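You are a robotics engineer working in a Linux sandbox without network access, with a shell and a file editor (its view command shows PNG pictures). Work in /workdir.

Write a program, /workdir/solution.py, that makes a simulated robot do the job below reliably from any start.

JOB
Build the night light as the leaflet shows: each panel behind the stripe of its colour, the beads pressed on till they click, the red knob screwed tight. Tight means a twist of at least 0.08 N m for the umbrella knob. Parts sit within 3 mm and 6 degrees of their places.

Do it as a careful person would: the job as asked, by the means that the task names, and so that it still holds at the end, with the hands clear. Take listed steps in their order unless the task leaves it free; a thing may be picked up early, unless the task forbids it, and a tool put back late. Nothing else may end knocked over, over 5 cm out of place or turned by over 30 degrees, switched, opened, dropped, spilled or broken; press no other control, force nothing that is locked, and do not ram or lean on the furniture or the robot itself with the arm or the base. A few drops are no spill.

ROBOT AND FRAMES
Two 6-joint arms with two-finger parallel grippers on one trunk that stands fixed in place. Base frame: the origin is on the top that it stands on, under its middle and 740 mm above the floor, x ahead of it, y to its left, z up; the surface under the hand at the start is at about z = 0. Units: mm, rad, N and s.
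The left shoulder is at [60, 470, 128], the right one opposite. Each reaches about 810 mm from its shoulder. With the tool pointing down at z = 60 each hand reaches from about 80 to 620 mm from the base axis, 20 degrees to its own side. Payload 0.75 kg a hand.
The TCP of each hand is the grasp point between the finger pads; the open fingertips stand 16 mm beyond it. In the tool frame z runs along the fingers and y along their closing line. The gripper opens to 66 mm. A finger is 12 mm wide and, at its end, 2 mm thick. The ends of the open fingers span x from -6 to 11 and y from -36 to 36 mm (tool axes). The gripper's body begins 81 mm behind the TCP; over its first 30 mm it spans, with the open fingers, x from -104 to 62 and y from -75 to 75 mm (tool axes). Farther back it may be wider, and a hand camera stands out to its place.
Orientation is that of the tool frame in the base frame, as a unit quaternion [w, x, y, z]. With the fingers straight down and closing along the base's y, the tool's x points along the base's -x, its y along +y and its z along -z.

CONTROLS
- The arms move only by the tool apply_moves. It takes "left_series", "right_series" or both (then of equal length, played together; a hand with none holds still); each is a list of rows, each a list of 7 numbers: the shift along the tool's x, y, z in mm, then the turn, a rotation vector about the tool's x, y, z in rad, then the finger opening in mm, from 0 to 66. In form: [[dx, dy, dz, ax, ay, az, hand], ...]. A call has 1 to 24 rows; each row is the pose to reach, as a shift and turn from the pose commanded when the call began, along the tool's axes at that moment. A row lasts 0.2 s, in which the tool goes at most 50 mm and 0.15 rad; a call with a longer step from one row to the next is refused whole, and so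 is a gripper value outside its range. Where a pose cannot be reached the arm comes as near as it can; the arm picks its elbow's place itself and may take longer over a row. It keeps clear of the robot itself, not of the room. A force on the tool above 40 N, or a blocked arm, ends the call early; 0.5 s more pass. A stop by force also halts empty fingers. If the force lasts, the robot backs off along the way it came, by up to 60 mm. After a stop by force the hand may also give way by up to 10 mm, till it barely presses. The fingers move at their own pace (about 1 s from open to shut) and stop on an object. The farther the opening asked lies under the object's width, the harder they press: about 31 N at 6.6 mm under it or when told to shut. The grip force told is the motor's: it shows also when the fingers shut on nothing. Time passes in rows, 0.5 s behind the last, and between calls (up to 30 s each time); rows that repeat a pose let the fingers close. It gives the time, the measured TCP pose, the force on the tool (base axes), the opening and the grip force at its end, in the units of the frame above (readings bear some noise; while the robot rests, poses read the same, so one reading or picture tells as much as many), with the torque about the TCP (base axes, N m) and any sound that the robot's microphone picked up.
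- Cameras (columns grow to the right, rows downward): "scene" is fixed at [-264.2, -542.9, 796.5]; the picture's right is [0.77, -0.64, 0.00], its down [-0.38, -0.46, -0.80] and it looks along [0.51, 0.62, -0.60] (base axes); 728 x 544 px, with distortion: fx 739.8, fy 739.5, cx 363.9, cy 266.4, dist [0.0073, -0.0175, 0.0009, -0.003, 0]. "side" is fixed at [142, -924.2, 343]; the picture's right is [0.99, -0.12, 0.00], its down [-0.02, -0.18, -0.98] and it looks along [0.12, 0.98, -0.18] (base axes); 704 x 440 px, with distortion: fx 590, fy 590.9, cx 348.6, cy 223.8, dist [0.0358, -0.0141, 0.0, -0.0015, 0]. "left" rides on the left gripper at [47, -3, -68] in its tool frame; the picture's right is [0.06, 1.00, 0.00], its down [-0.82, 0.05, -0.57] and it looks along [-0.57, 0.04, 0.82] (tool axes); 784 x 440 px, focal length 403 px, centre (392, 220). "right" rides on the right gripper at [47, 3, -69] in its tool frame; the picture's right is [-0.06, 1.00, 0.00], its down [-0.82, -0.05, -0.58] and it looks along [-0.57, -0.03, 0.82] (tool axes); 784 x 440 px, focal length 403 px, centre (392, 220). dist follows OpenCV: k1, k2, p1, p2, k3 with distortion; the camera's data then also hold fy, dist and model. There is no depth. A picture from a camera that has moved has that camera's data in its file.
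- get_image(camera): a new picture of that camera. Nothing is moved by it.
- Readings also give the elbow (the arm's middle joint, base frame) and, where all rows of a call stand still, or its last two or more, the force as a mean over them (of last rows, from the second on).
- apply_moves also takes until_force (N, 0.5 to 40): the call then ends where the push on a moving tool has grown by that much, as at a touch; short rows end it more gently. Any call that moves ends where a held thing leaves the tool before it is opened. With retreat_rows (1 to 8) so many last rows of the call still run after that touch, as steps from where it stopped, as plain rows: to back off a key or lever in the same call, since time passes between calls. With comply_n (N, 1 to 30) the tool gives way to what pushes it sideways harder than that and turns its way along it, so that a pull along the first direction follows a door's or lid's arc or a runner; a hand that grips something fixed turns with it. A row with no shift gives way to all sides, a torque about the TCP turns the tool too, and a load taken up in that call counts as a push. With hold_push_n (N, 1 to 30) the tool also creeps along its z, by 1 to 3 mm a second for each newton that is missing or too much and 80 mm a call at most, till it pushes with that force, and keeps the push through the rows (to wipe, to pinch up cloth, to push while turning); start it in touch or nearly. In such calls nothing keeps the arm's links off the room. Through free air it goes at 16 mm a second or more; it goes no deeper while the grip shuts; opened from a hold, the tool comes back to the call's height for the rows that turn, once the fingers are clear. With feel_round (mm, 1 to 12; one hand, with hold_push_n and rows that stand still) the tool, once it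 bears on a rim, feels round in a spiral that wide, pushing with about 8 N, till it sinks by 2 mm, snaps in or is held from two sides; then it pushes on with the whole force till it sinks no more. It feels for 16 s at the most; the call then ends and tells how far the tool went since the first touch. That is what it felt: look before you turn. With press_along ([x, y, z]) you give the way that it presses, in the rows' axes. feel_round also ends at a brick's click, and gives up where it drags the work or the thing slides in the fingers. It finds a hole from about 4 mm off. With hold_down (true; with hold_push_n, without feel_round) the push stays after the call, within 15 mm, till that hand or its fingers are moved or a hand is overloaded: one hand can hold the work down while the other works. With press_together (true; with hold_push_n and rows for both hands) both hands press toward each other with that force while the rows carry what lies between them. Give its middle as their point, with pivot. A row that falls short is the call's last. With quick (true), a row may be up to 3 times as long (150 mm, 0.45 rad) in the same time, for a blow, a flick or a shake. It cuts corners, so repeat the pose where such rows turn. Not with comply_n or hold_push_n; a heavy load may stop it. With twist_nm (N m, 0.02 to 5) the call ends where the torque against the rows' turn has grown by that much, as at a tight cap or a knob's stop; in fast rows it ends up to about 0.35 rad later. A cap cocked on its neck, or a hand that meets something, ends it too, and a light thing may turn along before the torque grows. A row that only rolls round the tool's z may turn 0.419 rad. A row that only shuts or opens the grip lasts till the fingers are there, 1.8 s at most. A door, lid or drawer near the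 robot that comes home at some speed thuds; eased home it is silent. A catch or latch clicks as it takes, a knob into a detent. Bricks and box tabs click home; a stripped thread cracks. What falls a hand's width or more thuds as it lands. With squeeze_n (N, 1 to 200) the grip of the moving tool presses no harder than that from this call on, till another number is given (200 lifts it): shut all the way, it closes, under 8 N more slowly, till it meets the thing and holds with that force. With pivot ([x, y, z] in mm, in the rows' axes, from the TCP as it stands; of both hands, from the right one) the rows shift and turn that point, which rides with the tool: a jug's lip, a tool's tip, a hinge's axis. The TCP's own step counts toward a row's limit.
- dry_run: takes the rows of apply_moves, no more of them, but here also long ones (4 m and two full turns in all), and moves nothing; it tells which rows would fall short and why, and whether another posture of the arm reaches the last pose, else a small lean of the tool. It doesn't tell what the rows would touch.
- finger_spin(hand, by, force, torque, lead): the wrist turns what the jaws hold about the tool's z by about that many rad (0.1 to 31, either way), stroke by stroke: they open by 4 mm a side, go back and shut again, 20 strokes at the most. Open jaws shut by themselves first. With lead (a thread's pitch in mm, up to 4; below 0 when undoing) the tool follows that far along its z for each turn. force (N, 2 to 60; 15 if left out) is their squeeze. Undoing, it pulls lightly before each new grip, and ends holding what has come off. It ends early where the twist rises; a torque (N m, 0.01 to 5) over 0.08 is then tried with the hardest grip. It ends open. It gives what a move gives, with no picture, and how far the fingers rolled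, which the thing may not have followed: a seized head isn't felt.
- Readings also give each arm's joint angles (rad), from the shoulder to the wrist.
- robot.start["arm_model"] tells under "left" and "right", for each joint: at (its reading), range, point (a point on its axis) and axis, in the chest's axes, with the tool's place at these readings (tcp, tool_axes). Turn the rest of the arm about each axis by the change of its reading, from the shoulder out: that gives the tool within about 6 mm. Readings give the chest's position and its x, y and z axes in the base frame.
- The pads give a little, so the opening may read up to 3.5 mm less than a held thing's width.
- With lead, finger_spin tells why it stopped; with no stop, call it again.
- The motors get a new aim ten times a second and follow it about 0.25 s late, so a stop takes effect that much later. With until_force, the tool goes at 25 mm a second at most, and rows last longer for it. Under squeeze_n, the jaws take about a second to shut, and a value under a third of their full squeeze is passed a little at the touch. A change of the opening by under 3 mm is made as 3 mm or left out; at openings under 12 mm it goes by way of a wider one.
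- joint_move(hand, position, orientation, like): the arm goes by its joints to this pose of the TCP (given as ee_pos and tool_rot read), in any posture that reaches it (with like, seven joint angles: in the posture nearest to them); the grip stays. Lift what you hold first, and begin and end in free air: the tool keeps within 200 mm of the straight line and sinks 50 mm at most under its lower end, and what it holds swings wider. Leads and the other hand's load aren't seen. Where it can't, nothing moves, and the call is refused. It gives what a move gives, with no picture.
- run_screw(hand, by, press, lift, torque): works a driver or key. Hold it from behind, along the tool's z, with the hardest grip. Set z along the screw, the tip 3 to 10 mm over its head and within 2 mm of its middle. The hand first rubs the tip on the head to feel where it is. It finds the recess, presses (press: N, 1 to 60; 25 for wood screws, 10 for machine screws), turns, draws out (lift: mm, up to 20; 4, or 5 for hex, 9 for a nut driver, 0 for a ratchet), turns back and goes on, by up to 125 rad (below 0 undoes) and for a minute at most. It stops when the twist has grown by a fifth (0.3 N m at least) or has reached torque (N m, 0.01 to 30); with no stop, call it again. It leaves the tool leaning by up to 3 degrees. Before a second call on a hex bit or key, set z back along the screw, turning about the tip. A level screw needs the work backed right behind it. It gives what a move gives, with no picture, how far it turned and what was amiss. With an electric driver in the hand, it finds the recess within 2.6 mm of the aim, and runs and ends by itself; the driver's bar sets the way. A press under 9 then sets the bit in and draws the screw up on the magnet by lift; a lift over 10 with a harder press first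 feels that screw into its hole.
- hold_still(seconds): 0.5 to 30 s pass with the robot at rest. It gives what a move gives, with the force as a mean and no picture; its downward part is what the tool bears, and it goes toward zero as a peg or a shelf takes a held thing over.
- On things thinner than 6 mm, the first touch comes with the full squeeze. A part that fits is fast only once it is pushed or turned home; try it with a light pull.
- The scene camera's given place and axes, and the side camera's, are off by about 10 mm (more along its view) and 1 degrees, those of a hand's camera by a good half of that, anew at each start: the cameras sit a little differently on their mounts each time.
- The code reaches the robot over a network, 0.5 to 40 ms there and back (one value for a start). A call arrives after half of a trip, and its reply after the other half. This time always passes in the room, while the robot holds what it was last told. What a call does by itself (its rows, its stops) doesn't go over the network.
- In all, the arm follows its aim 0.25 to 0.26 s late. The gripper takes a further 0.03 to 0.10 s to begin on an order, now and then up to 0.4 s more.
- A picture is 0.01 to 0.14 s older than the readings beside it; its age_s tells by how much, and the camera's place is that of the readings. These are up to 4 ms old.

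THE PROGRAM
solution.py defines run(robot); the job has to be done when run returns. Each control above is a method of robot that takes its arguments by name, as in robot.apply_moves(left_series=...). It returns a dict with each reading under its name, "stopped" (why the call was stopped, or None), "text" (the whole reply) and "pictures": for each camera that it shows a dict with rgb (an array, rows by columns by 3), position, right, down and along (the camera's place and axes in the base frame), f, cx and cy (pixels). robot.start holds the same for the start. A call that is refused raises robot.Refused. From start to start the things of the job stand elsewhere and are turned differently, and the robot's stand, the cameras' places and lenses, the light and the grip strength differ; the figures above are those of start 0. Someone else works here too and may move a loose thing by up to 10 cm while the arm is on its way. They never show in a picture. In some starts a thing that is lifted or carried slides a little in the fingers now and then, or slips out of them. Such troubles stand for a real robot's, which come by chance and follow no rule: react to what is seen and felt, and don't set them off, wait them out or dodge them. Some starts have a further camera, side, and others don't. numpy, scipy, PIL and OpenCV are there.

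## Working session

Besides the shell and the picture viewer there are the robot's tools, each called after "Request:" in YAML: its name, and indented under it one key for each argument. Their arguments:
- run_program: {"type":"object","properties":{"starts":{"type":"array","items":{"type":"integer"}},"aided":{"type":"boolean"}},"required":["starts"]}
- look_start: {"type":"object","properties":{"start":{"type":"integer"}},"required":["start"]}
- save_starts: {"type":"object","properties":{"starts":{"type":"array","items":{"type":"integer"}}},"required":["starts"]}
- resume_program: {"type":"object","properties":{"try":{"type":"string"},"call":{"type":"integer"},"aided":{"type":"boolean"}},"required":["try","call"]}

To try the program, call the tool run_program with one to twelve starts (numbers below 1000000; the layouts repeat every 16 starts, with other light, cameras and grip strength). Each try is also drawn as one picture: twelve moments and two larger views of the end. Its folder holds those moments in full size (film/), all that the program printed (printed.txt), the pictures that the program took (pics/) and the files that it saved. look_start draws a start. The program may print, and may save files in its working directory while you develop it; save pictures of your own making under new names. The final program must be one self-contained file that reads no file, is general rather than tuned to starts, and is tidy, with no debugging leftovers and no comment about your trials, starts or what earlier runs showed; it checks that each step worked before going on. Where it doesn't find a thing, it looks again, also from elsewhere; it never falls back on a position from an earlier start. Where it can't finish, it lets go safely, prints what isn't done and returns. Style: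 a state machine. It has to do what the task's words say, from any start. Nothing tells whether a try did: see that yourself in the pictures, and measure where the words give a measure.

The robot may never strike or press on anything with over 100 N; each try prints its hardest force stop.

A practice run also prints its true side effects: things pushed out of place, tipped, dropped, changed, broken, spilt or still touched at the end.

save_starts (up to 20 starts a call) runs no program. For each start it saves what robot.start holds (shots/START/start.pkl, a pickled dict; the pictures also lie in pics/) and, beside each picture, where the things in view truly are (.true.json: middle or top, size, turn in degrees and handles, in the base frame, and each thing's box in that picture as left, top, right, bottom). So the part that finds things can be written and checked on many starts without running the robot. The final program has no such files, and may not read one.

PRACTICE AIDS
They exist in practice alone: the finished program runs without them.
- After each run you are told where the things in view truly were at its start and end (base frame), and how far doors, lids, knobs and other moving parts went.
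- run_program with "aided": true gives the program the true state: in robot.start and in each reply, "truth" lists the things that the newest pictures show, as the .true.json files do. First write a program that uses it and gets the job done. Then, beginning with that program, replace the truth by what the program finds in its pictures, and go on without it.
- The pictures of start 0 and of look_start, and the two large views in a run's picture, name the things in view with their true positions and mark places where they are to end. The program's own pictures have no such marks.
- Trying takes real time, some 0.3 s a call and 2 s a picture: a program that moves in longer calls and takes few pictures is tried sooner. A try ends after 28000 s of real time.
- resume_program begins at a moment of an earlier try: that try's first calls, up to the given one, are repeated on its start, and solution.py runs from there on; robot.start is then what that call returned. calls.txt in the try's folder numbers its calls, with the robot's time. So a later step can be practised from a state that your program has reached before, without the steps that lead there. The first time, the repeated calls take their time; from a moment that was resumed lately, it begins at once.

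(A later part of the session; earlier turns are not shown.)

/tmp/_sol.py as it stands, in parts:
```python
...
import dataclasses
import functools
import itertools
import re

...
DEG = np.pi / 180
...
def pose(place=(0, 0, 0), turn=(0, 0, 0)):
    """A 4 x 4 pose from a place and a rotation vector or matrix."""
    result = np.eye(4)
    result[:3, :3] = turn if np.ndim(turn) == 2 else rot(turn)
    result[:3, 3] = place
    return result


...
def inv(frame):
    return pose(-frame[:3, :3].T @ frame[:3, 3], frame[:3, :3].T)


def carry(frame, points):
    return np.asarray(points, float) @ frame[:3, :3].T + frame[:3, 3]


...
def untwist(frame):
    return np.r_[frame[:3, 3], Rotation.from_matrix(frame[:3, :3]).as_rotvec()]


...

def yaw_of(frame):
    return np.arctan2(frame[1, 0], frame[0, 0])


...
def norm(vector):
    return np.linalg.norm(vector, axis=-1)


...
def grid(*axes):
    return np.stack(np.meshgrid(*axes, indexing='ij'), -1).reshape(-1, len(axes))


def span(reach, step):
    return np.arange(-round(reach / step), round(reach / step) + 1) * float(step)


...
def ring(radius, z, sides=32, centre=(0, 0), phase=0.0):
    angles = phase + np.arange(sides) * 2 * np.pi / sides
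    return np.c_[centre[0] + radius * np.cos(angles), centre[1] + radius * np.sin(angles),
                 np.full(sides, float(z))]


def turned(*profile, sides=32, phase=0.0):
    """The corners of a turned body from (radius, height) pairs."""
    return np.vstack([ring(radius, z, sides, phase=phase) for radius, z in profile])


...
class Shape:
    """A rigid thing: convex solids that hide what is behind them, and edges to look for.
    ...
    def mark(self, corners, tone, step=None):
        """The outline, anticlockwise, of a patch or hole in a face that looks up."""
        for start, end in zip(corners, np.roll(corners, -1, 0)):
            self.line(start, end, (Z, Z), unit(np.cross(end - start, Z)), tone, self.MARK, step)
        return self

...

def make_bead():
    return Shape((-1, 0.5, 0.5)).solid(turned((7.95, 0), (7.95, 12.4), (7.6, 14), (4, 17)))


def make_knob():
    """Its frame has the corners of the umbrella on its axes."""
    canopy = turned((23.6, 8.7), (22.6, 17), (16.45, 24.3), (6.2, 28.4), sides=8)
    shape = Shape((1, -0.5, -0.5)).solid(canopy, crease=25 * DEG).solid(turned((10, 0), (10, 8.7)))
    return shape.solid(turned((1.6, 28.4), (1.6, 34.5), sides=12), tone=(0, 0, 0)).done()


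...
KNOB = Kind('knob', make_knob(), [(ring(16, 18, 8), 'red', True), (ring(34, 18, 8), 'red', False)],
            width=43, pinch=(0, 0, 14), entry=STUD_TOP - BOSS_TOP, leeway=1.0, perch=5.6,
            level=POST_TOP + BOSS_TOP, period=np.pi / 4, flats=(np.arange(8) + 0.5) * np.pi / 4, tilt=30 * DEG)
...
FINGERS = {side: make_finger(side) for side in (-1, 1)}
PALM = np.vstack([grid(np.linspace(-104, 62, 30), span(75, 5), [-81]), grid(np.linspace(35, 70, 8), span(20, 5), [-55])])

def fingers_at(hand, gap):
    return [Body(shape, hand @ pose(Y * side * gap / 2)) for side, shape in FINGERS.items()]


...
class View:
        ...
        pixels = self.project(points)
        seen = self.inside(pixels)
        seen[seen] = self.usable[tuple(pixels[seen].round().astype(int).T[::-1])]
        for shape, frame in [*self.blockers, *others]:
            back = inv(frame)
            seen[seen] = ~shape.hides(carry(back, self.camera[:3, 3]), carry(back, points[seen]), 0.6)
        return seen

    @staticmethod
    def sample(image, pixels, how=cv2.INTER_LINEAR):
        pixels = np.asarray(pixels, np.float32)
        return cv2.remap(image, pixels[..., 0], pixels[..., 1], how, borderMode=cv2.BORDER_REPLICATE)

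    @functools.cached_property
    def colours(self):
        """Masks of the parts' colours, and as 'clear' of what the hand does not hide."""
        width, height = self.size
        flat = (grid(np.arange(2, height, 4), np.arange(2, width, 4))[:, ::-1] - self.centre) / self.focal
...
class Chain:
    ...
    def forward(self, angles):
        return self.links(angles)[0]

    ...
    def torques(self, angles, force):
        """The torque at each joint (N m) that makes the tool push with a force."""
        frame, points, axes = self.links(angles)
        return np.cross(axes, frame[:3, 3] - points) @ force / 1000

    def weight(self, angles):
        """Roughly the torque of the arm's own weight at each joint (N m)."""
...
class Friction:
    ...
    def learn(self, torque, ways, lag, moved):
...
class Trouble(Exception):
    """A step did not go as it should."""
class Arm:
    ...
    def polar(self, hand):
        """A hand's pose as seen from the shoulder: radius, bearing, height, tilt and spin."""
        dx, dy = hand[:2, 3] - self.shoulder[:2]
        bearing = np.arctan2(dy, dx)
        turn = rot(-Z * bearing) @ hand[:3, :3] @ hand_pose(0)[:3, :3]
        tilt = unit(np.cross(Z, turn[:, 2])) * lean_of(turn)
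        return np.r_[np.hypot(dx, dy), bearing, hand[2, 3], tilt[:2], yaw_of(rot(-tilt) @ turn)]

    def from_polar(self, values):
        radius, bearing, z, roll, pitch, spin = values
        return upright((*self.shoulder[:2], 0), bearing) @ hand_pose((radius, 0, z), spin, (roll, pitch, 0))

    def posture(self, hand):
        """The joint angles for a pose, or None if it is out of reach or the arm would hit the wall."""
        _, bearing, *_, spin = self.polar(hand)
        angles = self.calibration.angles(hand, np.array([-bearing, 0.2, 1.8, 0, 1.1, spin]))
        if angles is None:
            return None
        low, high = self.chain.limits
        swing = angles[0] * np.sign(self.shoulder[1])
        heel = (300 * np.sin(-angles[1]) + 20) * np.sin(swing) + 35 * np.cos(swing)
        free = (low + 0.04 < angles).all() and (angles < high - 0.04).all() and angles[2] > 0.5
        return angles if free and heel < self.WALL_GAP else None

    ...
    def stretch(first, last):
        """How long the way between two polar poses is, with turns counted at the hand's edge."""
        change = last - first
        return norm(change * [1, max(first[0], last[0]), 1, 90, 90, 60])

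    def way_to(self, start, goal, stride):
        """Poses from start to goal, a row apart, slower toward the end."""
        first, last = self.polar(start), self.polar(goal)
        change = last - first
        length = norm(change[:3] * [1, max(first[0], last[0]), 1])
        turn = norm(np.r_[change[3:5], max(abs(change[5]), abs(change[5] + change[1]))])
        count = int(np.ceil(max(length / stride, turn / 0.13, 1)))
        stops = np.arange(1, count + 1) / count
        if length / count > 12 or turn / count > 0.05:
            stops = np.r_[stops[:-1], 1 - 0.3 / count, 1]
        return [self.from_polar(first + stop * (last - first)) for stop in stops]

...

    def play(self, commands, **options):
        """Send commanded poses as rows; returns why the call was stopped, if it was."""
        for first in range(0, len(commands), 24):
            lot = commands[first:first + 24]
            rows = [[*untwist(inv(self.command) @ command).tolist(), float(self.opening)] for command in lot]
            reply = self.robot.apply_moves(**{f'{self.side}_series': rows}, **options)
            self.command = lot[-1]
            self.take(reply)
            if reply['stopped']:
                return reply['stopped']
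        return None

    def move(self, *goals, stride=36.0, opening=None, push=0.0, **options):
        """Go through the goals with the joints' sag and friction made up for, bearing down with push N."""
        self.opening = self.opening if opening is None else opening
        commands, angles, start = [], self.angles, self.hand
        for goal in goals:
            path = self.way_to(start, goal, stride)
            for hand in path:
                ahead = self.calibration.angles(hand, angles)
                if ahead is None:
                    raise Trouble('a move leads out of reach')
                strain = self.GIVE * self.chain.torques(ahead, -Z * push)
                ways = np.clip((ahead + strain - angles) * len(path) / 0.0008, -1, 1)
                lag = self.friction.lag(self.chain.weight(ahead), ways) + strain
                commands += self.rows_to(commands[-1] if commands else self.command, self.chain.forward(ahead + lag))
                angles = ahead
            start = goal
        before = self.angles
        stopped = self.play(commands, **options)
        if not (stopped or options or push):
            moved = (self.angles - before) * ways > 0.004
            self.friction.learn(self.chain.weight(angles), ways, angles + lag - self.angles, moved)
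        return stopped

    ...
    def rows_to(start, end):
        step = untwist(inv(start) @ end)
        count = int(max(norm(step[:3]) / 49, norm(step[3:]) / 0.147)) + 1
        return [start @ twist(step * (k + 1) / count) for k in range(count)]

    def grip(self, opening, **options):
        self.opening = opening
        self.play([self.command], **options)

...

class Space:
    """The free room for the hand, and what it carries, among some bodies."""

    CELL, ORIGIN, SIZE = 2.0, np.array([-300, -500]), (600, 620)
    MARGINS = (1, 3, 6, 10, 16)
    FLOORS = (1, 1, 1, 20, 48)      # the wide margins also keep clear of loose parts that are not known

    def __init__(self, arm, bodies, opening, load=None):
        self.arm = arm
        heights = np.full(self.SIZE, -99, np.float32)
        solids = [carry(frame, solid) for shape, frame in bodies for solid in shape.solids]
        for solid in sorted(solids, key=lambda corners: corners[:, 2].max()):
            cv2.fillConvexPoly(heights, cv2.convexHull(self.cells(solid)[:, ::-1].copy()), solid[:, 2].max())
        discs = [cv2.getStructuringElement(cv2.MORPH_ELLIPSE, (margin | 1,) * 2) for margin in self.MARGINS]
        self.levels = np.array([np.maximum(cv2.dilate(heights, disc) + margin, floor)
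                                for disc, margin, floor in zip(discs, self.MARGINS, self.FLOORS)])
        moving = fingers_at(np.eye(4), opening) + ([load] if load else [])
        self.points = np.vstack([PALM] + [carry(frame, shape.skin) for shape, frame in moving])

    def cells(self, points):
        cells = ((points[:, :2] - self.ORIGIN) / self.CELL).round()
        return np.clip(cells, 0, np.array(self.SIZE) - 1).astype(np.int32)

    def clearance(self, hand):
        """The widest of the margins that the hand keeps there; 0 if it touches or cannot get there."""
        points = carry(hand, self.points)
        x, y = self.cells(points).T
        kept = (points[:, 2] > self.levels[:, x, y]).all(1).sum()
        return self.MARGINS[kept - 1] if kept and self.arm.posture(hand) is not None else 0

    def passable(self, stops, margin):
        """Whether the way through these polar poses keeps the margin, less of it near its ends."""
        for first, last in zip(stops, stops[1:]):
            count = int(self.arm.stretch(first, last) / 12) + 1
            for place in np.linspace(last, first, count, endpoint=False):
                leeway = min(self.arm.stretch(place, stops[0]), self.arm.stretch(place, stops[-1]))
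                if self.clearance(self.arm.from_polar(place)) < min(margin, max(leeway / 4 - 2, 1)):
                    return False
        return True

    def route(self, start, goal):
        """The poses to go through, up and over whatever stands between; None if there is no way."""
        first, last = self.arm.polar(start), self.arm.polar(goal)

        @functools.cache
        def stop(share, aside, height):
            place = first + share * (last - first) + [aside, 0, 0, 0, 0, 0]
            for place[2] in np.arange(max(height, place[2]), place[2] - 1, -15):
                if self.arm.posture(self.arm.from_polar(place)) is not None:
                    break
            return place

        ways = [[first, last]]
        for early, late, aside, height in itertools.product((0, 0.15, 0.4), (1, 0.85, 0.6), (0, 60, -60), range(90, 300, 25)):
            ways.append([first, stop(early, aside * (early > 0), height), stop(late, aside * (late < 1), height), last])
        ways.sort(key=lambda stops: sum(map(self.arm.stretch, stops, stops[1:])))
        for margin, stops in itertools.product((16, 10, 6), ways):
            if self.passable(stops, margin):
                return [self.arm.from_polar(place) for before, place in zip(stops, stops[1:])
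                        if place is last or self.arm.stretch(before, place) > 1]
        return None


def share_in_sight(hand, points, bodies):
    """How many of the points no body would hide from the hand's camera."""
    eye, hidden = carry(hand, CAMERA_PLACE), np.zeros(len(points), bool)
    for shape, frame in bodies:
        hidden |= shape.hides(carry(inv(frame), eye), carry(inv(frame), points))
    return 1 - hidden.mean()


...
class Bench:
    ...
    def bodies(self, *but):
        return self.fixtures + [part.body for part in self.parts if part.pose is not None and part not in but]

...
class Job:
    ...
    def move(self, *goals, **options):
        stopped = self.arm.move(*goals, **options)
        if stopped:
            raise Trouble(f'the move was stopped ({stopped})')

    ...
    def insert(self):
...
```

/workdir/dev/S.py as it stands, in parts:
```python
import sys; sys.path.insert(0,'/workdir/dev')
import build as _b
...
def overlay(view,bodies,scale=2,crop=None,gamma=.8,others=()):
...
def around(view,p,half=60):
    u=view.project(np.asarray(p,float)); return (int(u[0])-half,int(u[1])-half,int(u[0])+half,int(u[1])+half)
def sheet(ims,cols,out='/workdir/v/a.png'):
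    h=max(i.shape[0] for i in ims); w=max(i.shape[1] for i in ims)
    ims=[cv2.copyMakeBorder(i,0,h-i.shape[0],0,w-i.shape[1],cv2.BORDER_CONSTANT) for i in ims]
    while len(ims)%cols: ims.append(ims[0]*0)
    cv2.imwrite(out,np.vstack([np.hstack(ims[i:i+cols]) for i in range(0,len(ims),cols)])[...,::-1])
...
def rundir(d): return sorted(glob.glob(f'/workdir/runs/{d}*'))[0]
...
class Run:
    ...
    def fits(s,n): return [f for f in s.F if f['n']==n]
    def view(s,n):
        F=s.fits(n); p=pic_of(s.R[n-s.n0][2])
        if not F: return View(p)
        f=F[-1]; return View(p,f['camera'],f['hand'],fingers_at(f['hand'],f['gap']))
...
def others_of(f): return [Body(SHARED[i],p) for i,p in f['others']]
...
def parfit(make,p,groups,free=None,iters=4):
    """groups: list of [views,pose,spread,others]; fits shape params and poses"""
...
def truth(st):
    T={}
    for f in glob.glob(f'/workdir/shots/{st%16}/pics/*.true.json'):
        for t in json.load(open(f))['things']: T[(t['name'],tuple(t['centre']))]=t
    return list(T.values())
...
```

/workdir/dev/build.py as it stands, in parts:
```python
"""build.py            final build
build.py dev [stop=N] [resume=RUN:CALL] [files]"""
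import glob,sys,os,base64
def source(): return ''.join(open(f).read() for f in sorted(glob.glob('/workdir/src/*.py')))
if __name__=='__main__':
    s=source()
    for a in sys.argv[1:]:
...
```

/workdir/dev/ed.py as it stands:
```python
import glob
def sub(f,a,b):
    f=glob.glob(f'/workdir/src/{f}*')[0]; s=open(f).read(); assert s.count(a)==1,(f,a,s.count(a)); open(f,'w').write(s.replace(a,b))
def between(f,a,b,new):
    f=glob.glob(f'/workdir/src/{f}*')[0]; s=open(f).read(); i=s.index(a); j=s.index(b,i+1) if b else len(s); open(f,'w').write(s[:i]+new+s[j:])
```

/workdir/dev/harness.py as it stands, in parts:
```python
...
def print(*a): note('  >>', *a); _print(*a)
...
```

```bash
cd /workdir && rm -rf /tmp/src_bak3 && cp -r src /tmp/src_bak3 && cat > /tmp/e.py <<'E'
import sys; sys.path.insert(0,'/workdir/dev')
from ed import *
sub('10',"import functools\n","import functools\nimport heapq\n")
between('47',"    def posture(","    @staticmethod\n    def stretch",'''    def allows(self, angles):
        """Whether the joints are within their ranges, and the arm is clear of the wall beside it."""
        low, high = self.chain.limits
        swing = angles[0] * np.sign(self.shoulder[1])
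        heel = (300 * np.sin(-angles[1]) + 20) * np.sin(swing) + 35 * np.cos(swing)
        return (low + 0.04 < angles).all() and (angles < high - 0.04).all() and angles[2] > 0.5 and heel < self.WALL_GAP

    def posture(self, hand):
        """The joint angles for a pose, or None if the arm cannot get there."""
        _, bearing, *_, spin = self.polar(hand)
        angles = self.calibration.angles(hand, np.array([-bearing, 0.2, 1.8, 0, 1.1, spin]))
        return angles if angles is not None and self.allows(angles) else None

    def eased(self, hand, leans=(4, -4, 8, -8)):
        """The pose, leant in or out by so many degrees if the arm cannot get there otherwise."""
        options = (self.from_polar(self.polar(hand) + [0, 0, 0, 0, lean * DEG, 0]) for lean in (0, *leans))
        return next((option for option in options if self.posture(option) is not None), hand)

    def backed(self, hand, by):
        return self.eased(hand @ pose(-Z * by))

''')
between('47',"    @staticmethod\n    def stretch","    def way_to(","")
between('47',"    def move(self","    @staticmethod\n    def rows_to",'''    def move(self, *goals, stride=36.0, **how):
        starts = [self.hand, *goals]
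        return self.follow(*[self.way_to(start, goal, stride) for start, goal in zip(starts, goals)], **how)

    def follow(self, *paths, opening=None, push=0.0):
        """Go along the paths with the joints' sag and friction made up for, bearing down with push N."""
        self.opening = self.opening if opening is None else opening
        commands, angles = [], self.angles
        for path in paths:
            for hand in path:
                ahead = self.calibration.angles(hand, angles)
                if ahead is None:
                    raise Trouble('a move leads out of reach')
                strain = self.GIVE * self.chain.torques(ahead, -Z * push)
                ways = np.clip((ahead + strain - angles) * len(path) / 0.0008, -1, 1)
                lag = self.friction.lag(self.chain.weight(ahead), ways) + strain
                commands += self.rows_to(commands[-1] if commands else self.command, self.chain.forward(ahead + lag))
                angles = ahead
        before = self.angles
        stopped = self.play(commands)
        if not (stopped or push):
            moved = (self.angles - before) * ways > 0.004
            self.friction.learn(self.chain.weight(angles), ways, angles + lag - self.angles, moved)
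        return stopped

''')
sub('47',"def play(self, commands, **options):","def play(self, commands):")
sub('47',"**{f'{self.side}_series': rows}, **options)","**{f'{self.side}_series': rows})")
sub('47',"def grip(self, opening, **options):","def grip(self, opening):")
sub('47',"self.play([self.command], **options)","self.play([self.command])")
sub('10',"def yaw_of(",'''def stretch(one, other):
    """How far apart two poses of the hand are, with turns counted at its edge."""
    turn = np.arccos(np.clip((np.trace(one[:3, :3].T @ other[:3, :3]) - 1) / 2, -1, 1))
    return np.hypot(norm(one[:3, 3] - other[:3, 3]), 80 * turn)


def yaw_of(''')
between('50',"class Space:","def share_in_sight",'''class Space:
    """The free room for the hand, and what it carries, among some bodies."""

    CELL, ORIGIN, SIZE = 2.0, np.array([-300, -500]), (600, 620)
    MARGINS = (1, 3, 6, 10, 16)
    FLOORS = (1, 1, 1, 20, 48)      # the wide margins also keep clear of loose parts that are not known
    STRIDES = {0: 3, 1: 4, 3: 6, 6: 11, 10: 20, 16: 36}     # mm a row, by the margin that is kept

    def __init__(self, arm, bodies, opening, load=None):
        self.arm = arm
        heights = np.full(self.SIZE, -99, np.float32)
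        solids = [carry(frame, solid) for shape, frame in bodies for solid in shape.solids]
        for solid in sorted(solids, key=lambda corners: corners[:, 2].max()):
            cv2.fillConvexPoly(heights, cv2.convexHull(self.cells(solid)[:, ::-1].copy()), solid[:, 2].max())
        discs = [cv2.getStructuringElement(cv2.MORPH_ELLIPSE, (margin | 1,) * 2) for margin in self.MARGINS]
        self.levels = np.array([np.maximum(cv2.dilate(heights, disc) + margin, floor)
                                for disc, margin, floor in zip(discs, self.MARGINS, self.FLOORS)])
        moving = fingers_at(np.eye(4), opening) + ([load] if load else [])
        self.points = np.vstack([PALM] + [carry(frame, shape.skin) for shape, frame in moving])

    def cells(self, points):
        cells = ((points[:, :2] - self.ORIGIN) / self.CELL).round()
        return np.clip(cells, 0, np.array(self.SIZE) - 1).astype(np.int32)

    def margin(self, hand):
        """The widest of the margins that the hand keeps there; 0 if it touches."""
        points = carry(hand, self.points)
        x, y = self.cells(points).T
        return (0, *self.MARGINS)[(points[:, 2] > self.levels[:, x, y]).all(1).sum()]

    def clearance(self, hand):
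        """The margin kept there; 0 also if the arm cannot get there."""
        margin = self.margin(hand)
        return margin if margin and self.arm.posture(hand) is not None else 0

    def stops(self, start, goal):
        """Postures worth going through: behind, over and between two poses."""
        arm = self.arm
        first, last = arm.polar(start), arm.polar(goal)
        places = [arm.polar(hand @ pose(-Z * by)) for hand in (start, goal) for by in (30, 70)]
        places += [end + [out, 0, up, 0, 0, 0] for end in (first, last) for out, up in grid([0, 50, -50], [25, 60, 110, 170])]
        for share, height in grid([0.3, 0.7], [200, 260]):
            places.append(first + share * (last - first))
            places[-1][2] = height
        hands = [arm.eased(arm.from_polar(place), (12, -12, 25, -25)) for place in places]
        return [arm.posture(hand) for hand in hands if self.clearance(hand)]

    def leg(self, first, last, ends):
        """The poses, their spacing and their margins on turning the joints evenly; None if the hand would touch."""
        count = int(norm((last - first) * [450, 400, 300, 150, 150, 80]) / 9) + 1
        before, steps = self.arm.calibration.hand(first), []
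        for angles in np.linspace(first, last, count + 1)[1:]:
            hand = self.arm.calibration.hand(angles)
            margin = self.margin(hand) if self.arm.allows(angles) else 0
            if not margin and min(stretch(hand, end) for end in ends) > 12:
                return None
            steps.append((hand, stretch(before, hand), margin))
            before = hand
        return steps

    def route(self, goal):
        """Poses a row apart that lead to the goal, keeping wide margins where they can; None if there is no way."""
        arm = self.arm
        if arm.posture(goal) is None:
            return None
        postures = [arm.angles, arm.posture(goal), *self.stops(arm.hand, goal)]
        hands = [arm.calibration.hand(angles) for angles in postures]
        ways, queue, order = {0: (0.0, [])}, [], itertools.count()

        def offer(cost, stop, source, steps=None):
            heapq.heappush(queue, (cost + stretch(hands[stop], goal), next(order), cost, stop, source, steps))

        reached = 0
        while reached != 1:
            for stop in set(range(len(hands))) - set(ways) if reached is not None else ():
                offer(ways[reached][0] + stretch(hands[reached], hands[stop]) + 15, stop, reached)
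            if not queue:
                return None
            *_, cost, stop, source, steps = heapq.heappop(queue)
            reached = None
            if stop in ways:
                continue
            if steps:
                ways[stop], reached = (cost, ways[source][1] + steps), stop
            elif steps := self.leg(postures[source], postures[stop], hands[:2]):
                risk = sum(length * (36 / self.STRIDES[margin]) ** 1.6 for _, length, margin in steps)
                offer(ways[source][0] + risk + 15, stop, source, steps)
        return self.paced(ways[1][1])

    def paced(self, steps):
        """Thin the steps out to rows, slowly where there is little room and toward the end."""
        margins = [margin for *_, margin in steps] + [6]
        rows, due, before = [], 0.0, self.arm.hand
        for k, (hand, length, _) in enumerate(steps):
            turn = norm(untwist(inv(before) @ hand)[3:])
            share = max(length / self.STRIDES[min(margins[max(k - 2, 0):k + 4])], turn / 0.13)
            if due and due + share > 1:
                rows, due = rows + [before], 0.0
            due, before = due + share, hand
        return rows + [before]


''')
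sub('25',"""PALM = np.vstack([grid(np.linspace(-104, 62, 30), span(75, 5), [-81]), grid(np.linspace(35, 70, 8), span(20, 5), [-55])])""",
"""PALM = np.vstack([grid(np.linspace(-104, 62, 30), span(75, 5), [-81]), grid(np.linspace(35, 70, 8), span(20, 5), [-55]),
                  turned((45, -120), (45, -160), (45, -200), sides=24)])""")
between('25',"def make_bead():","def make_knob",'''def make_bead():
    shape = Shape((-1, 0.2, 0.2)).solid(turned((7.95, 0), (7.95, 12.4), (7.6, 14), (4, 17)))
    return shape.mark(ring(4, 17, 16), (0, 0, 0))


''')
sub('25',"width=43, pinch=(0, 0, 14)","width=43, pinch=(-3.5, 0, 13)")
E
python3 /tmp/e.py && cd dev && cat > t31.py <<'E'
# bead model on close views
from S import *
def make(r=7.95,h1=12.4,r2=7.6,h2=14,r3=6.3,h3=15.8,r4=4,top=17):
    shape = Shape((-1, 0.2, 0.2)).solid(turned((r, 0), (r, h1), (r2, h2),(r3,h3), (r4, top)))
    return shape.mark(ring(r4, top, 16), (0, 0, 0))
G=[]
for run in ('022_start39','022_start41','022_start42','022_start40'):
    r=Run(run); T=open(rundir(run)+'/trace.txt').read()
    ns=[int(x) for x in re.findall(r'fit#(\d+) (?:refit|locate) bead v1 s(?:0.[7-9]|1)',T)]
    for n in ns:
        f=[f for f in r.fits(n) if f['name']=='bead'][-1]
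        G.append([[r.view(n)],f['pose'],[2,2,1,.004,.004,0.0001],others_of(f)])
print(len(G))
p=parfit(make,dict(r=7.95,h1=12.4,r2=7.6,h2=14,r3=6.3,h3=15.8,r4=4,top=17),G,free=['r2','r3','r4','top'],iters=5)
sh=make(**p)
sheet([overlay(g[0][0],[(sh,g[1],g[3])],3,around(g[0][0],carry(g[1],(0,0,9)),52),.6) for g in G[:36:2]],6)
E
python3 t31.py | sed 's/np.float64//g'
```

```text
49
{'r2': '7.63+-0.03', 'r3': '6.30+-1.00', 'r4': '4.09+-0.01', 'top': '17.47+-0.06'} [(0.87), (0.85), (0.88), (0.98), (0.78), (0.79), (0.75), (0.86), (0.82), (0.74), (0.71), (0.88), (0.82), (0.71), (0.79), (0.89), (0.91), (0.82), (0.84), (0.98), (0.73), (0.68), (0.97), (1.0), (1.0), (0.96), (0.96), (0.93), (0.9), (0.87), (0.92), (0.76), (0.79), (0.69), (0.88), (0.99), (1.0), (0.97), (0.86), (0.76), (0.66), (0.68), (0.84), (0.84), (0.79), (0.75), (0.9), (0.96), (0.96)]
```

View /workdir/v/a.png

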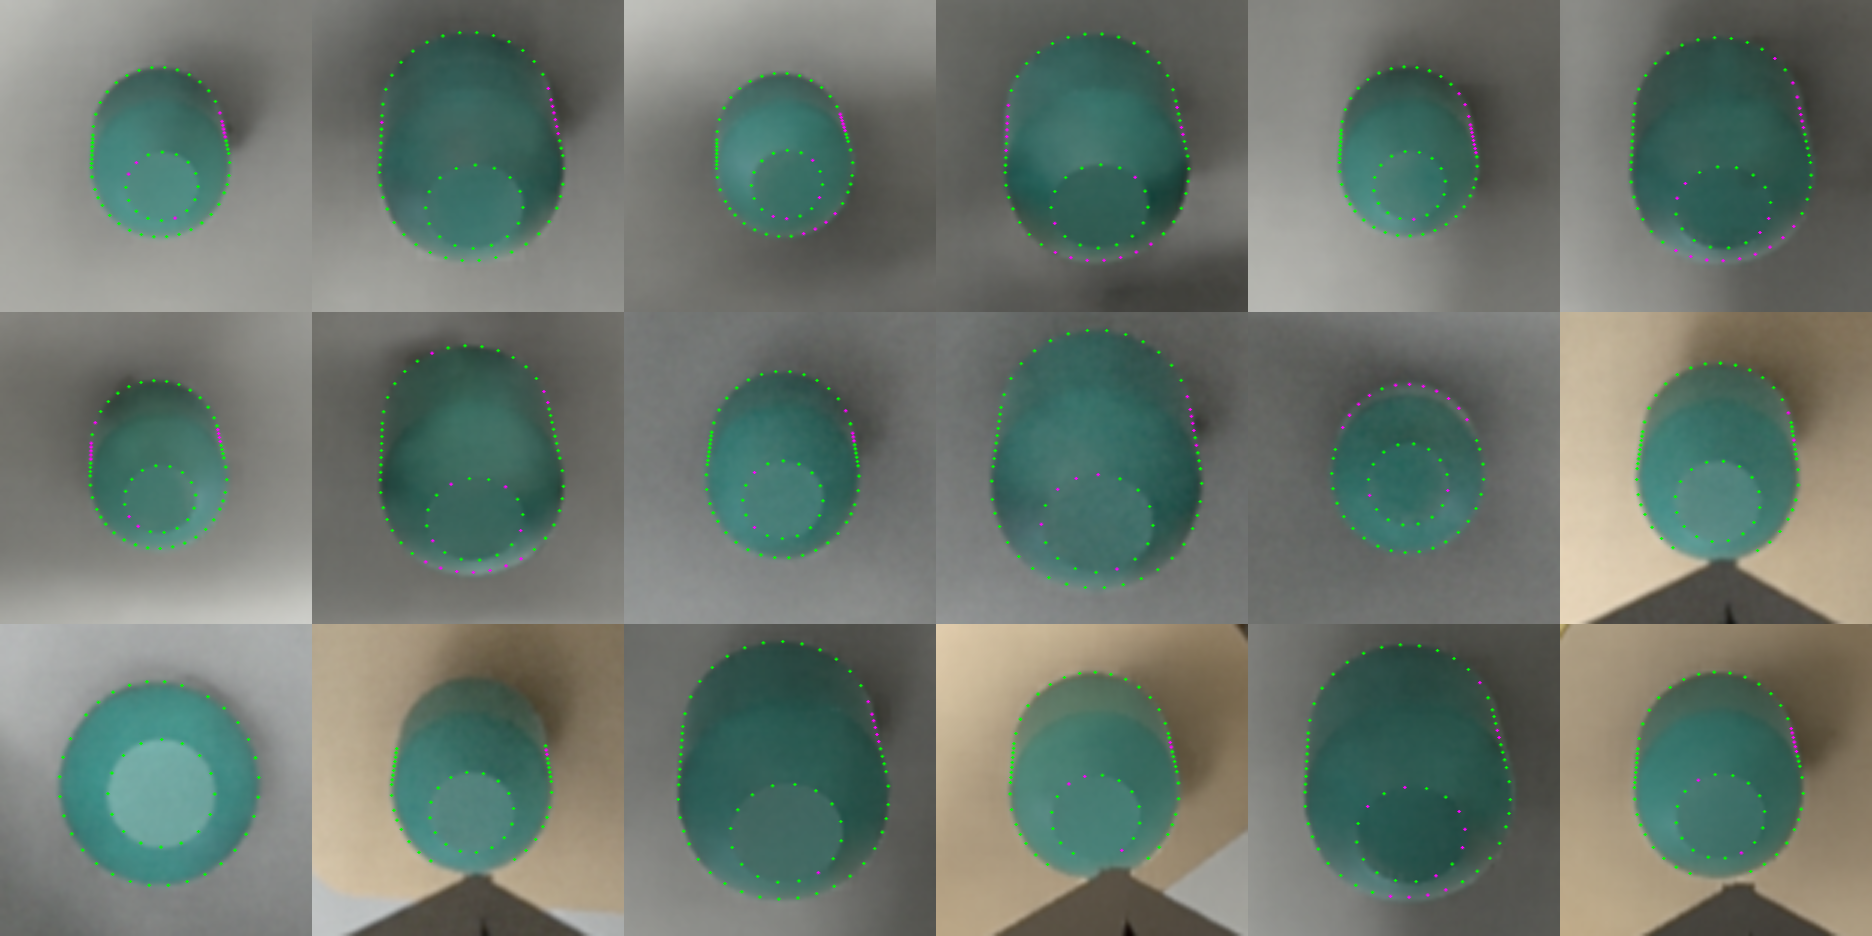

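```bash
cd /workdir/dev && python3 - <<'E'
from S import *
seen=set()
for t in truth(0):
    if t['name'] not in seen: seen.add(t['name']); print({k:v for k,v in t.items() if k not in('box',)})
E
grep -h "review other" ../runs/022_start{39,40,41,42,44}/trace.txt | awk '{print $5,$6}' | awk '{s=substr($1,2); if (s<0.8) print}' | sort | uniq -c | sort -k2 | awk '{printf "%s:%s ",$2,$3}'; echo; grep -h "review roof" ../runs/022_start{39,40,41,42}/trace.txt | awk '{print $5,$6}' | awk '{s=substr($1,2); if (s<0.8) print}' | sort | uniq -c | sort -k2 | awk '{printf "%s:%s ",$2,$3}'
```

```text
{'name': 'battery light', 'centre': [147.0, 48.0, 21.0], 'size': [38.0, 38.0, 41.0], 'yaw': -29.0, 'tilt': 0, 'foot_top_z': [0.0, 41.0]}
{'name': 'corner post', 'centre': [222.0, 315.0, 64.0], 'size': [18.0, 18.0, 119.0], 'yaw': -90.0, 'tilt': 0, 'foot_top_z': [4.0, 123.0]}
{'name': 'side panel', 'centre': [321.0, 410.0, 48.0], 'size': [73.0, 4.0, 89.0], 'yaw': -90.0, 'tilt': 0, 'foot_top_z': [3.0, 92.0]}
{'name': 'roof plate', 'centre': [434.0, -50.0, 15.0], 'size': [120.0, 120.0, 30.0], 'yaw': 43.0, 'tilt': 0, 'foot_top_z': [0.0, 30.0]}
{'name': 'cap bead', 'centre': [99.0, 237.0, 9.0], 'size': [16.0, 16.0, 17.0], 'yaw': -3.0, 'tilt': 0, 'foot_top_z': [0.0, 17.0]}
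{'name': 'umbrella knob', 'centre': [258.0, -86.0, 18.0], 'size': [46.0, 46.0, 35.0], 'yaw': -98.0, 'tilt': 0, 'foot_top_z': [0.0, 35.0]}
{'name': 'paint case', 'centre': [310.0, -445.0, 26.0], 'size': [190.0, 130.0, 53.0], 'yaw': -90.0, 'tilt': 0, 'foot_top_z': [0.0, 53.0]}
s0.00:n0 s0.40:n439 s0.53:n484 s0.54:n467 s0.55:n123 s0.56:n368 s0.56:n516 s0.57:n394 s0.57:n583 s0.58:n378 s0.60:n120 s0.60:n346 s0.62:n349 s0.64:n344 s0.66:n464 s0.66:n628 s0.70:n460 s0.71:n491 s0.73:n426 s0.74:n118 s0.75:n338 s0.75:n356 s0.76:n511 s0.76:n670 s0.77:n539 s0.78:n496 s0.78:n538 s0.78:n632 s0.79:n118 s0.79:n222 s0.79:n373 s0.79:n403 s0.79:n457 s0.79:n595 s0.79:n635 s0.79:n639 s0.79:n671 
s0.30:n155 s0.67:n97 s0.72:n101 s0.72:n186 s0.74:n101 s0.75:n189 s0.76:n91 s0.77:n155 s0.77:n164 s0.78:n129 s0.78:n189 s0.79:n101 s0.79:n103 s0.79:n152 s0.79:n329 
```

```bash
cd /workdir; ls; ls src dev; wc -l src/*
```

```text
dev
pics
runs
shots
solution.py
src
start0
v
dev:
S.py
__pycache__
an1.py
an10.py
an2.py
an3.py
an4.py
an5.py
an6.py
an6b.py
an7.py
an8.py
an9.py
build.py
cal0.pkl
cal16.pkl
cal3.pkl
cal_dev.py
ed.py
eng0.py
exp1.py
exp2.py
exp2b.py
exp3.py
exp4.py
exp5.py
harness.py
k1.py
k2.py
k3.py
lib0.py
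mont.py
mounts.pkl
prep.pkl
rep.py
sheet.py
show.py
t1.py
t10.py
t11.py
t11b.py
t12.py
t13.py
t14.py
t15.py
t16.py
t17.py
t18.py
t19.py
t2.py
t20.py
t21.py
t22.py
t23.py
t24.py
t25.py
t26.py
t27.py
t28.py
t29.py
t3.py
t30.py
t31.py
t4.py
t5.py
t6.py
t7.py
t8.py
t8b.py
t9.py
tour.py
tour2.py
tr.py

src:
10_geometry.py
20_shapes.py
25_parts.py
30_vision.py
35_colour.py
37_finder.py
40_arm.py
45_calibration.py
47_motion.py
50_planning.py
55_setup.py
60_bench.py
70_job.py
  100 src/10_geometry.py
  131 src/20_shapes.py
  166 src/25_parts.py
  188 src/30_vision.py
   55 src/35_colour.py
   65 src/37_finder.py
   58 src/40_arm.py
   57 src/45_calibration.py
  212 src/47_motion.py
  123 src/50_planning.py
   72 src/55_setup.py
  135 src/60_bench.py
  465 src/70_job.py
 1827 total
```

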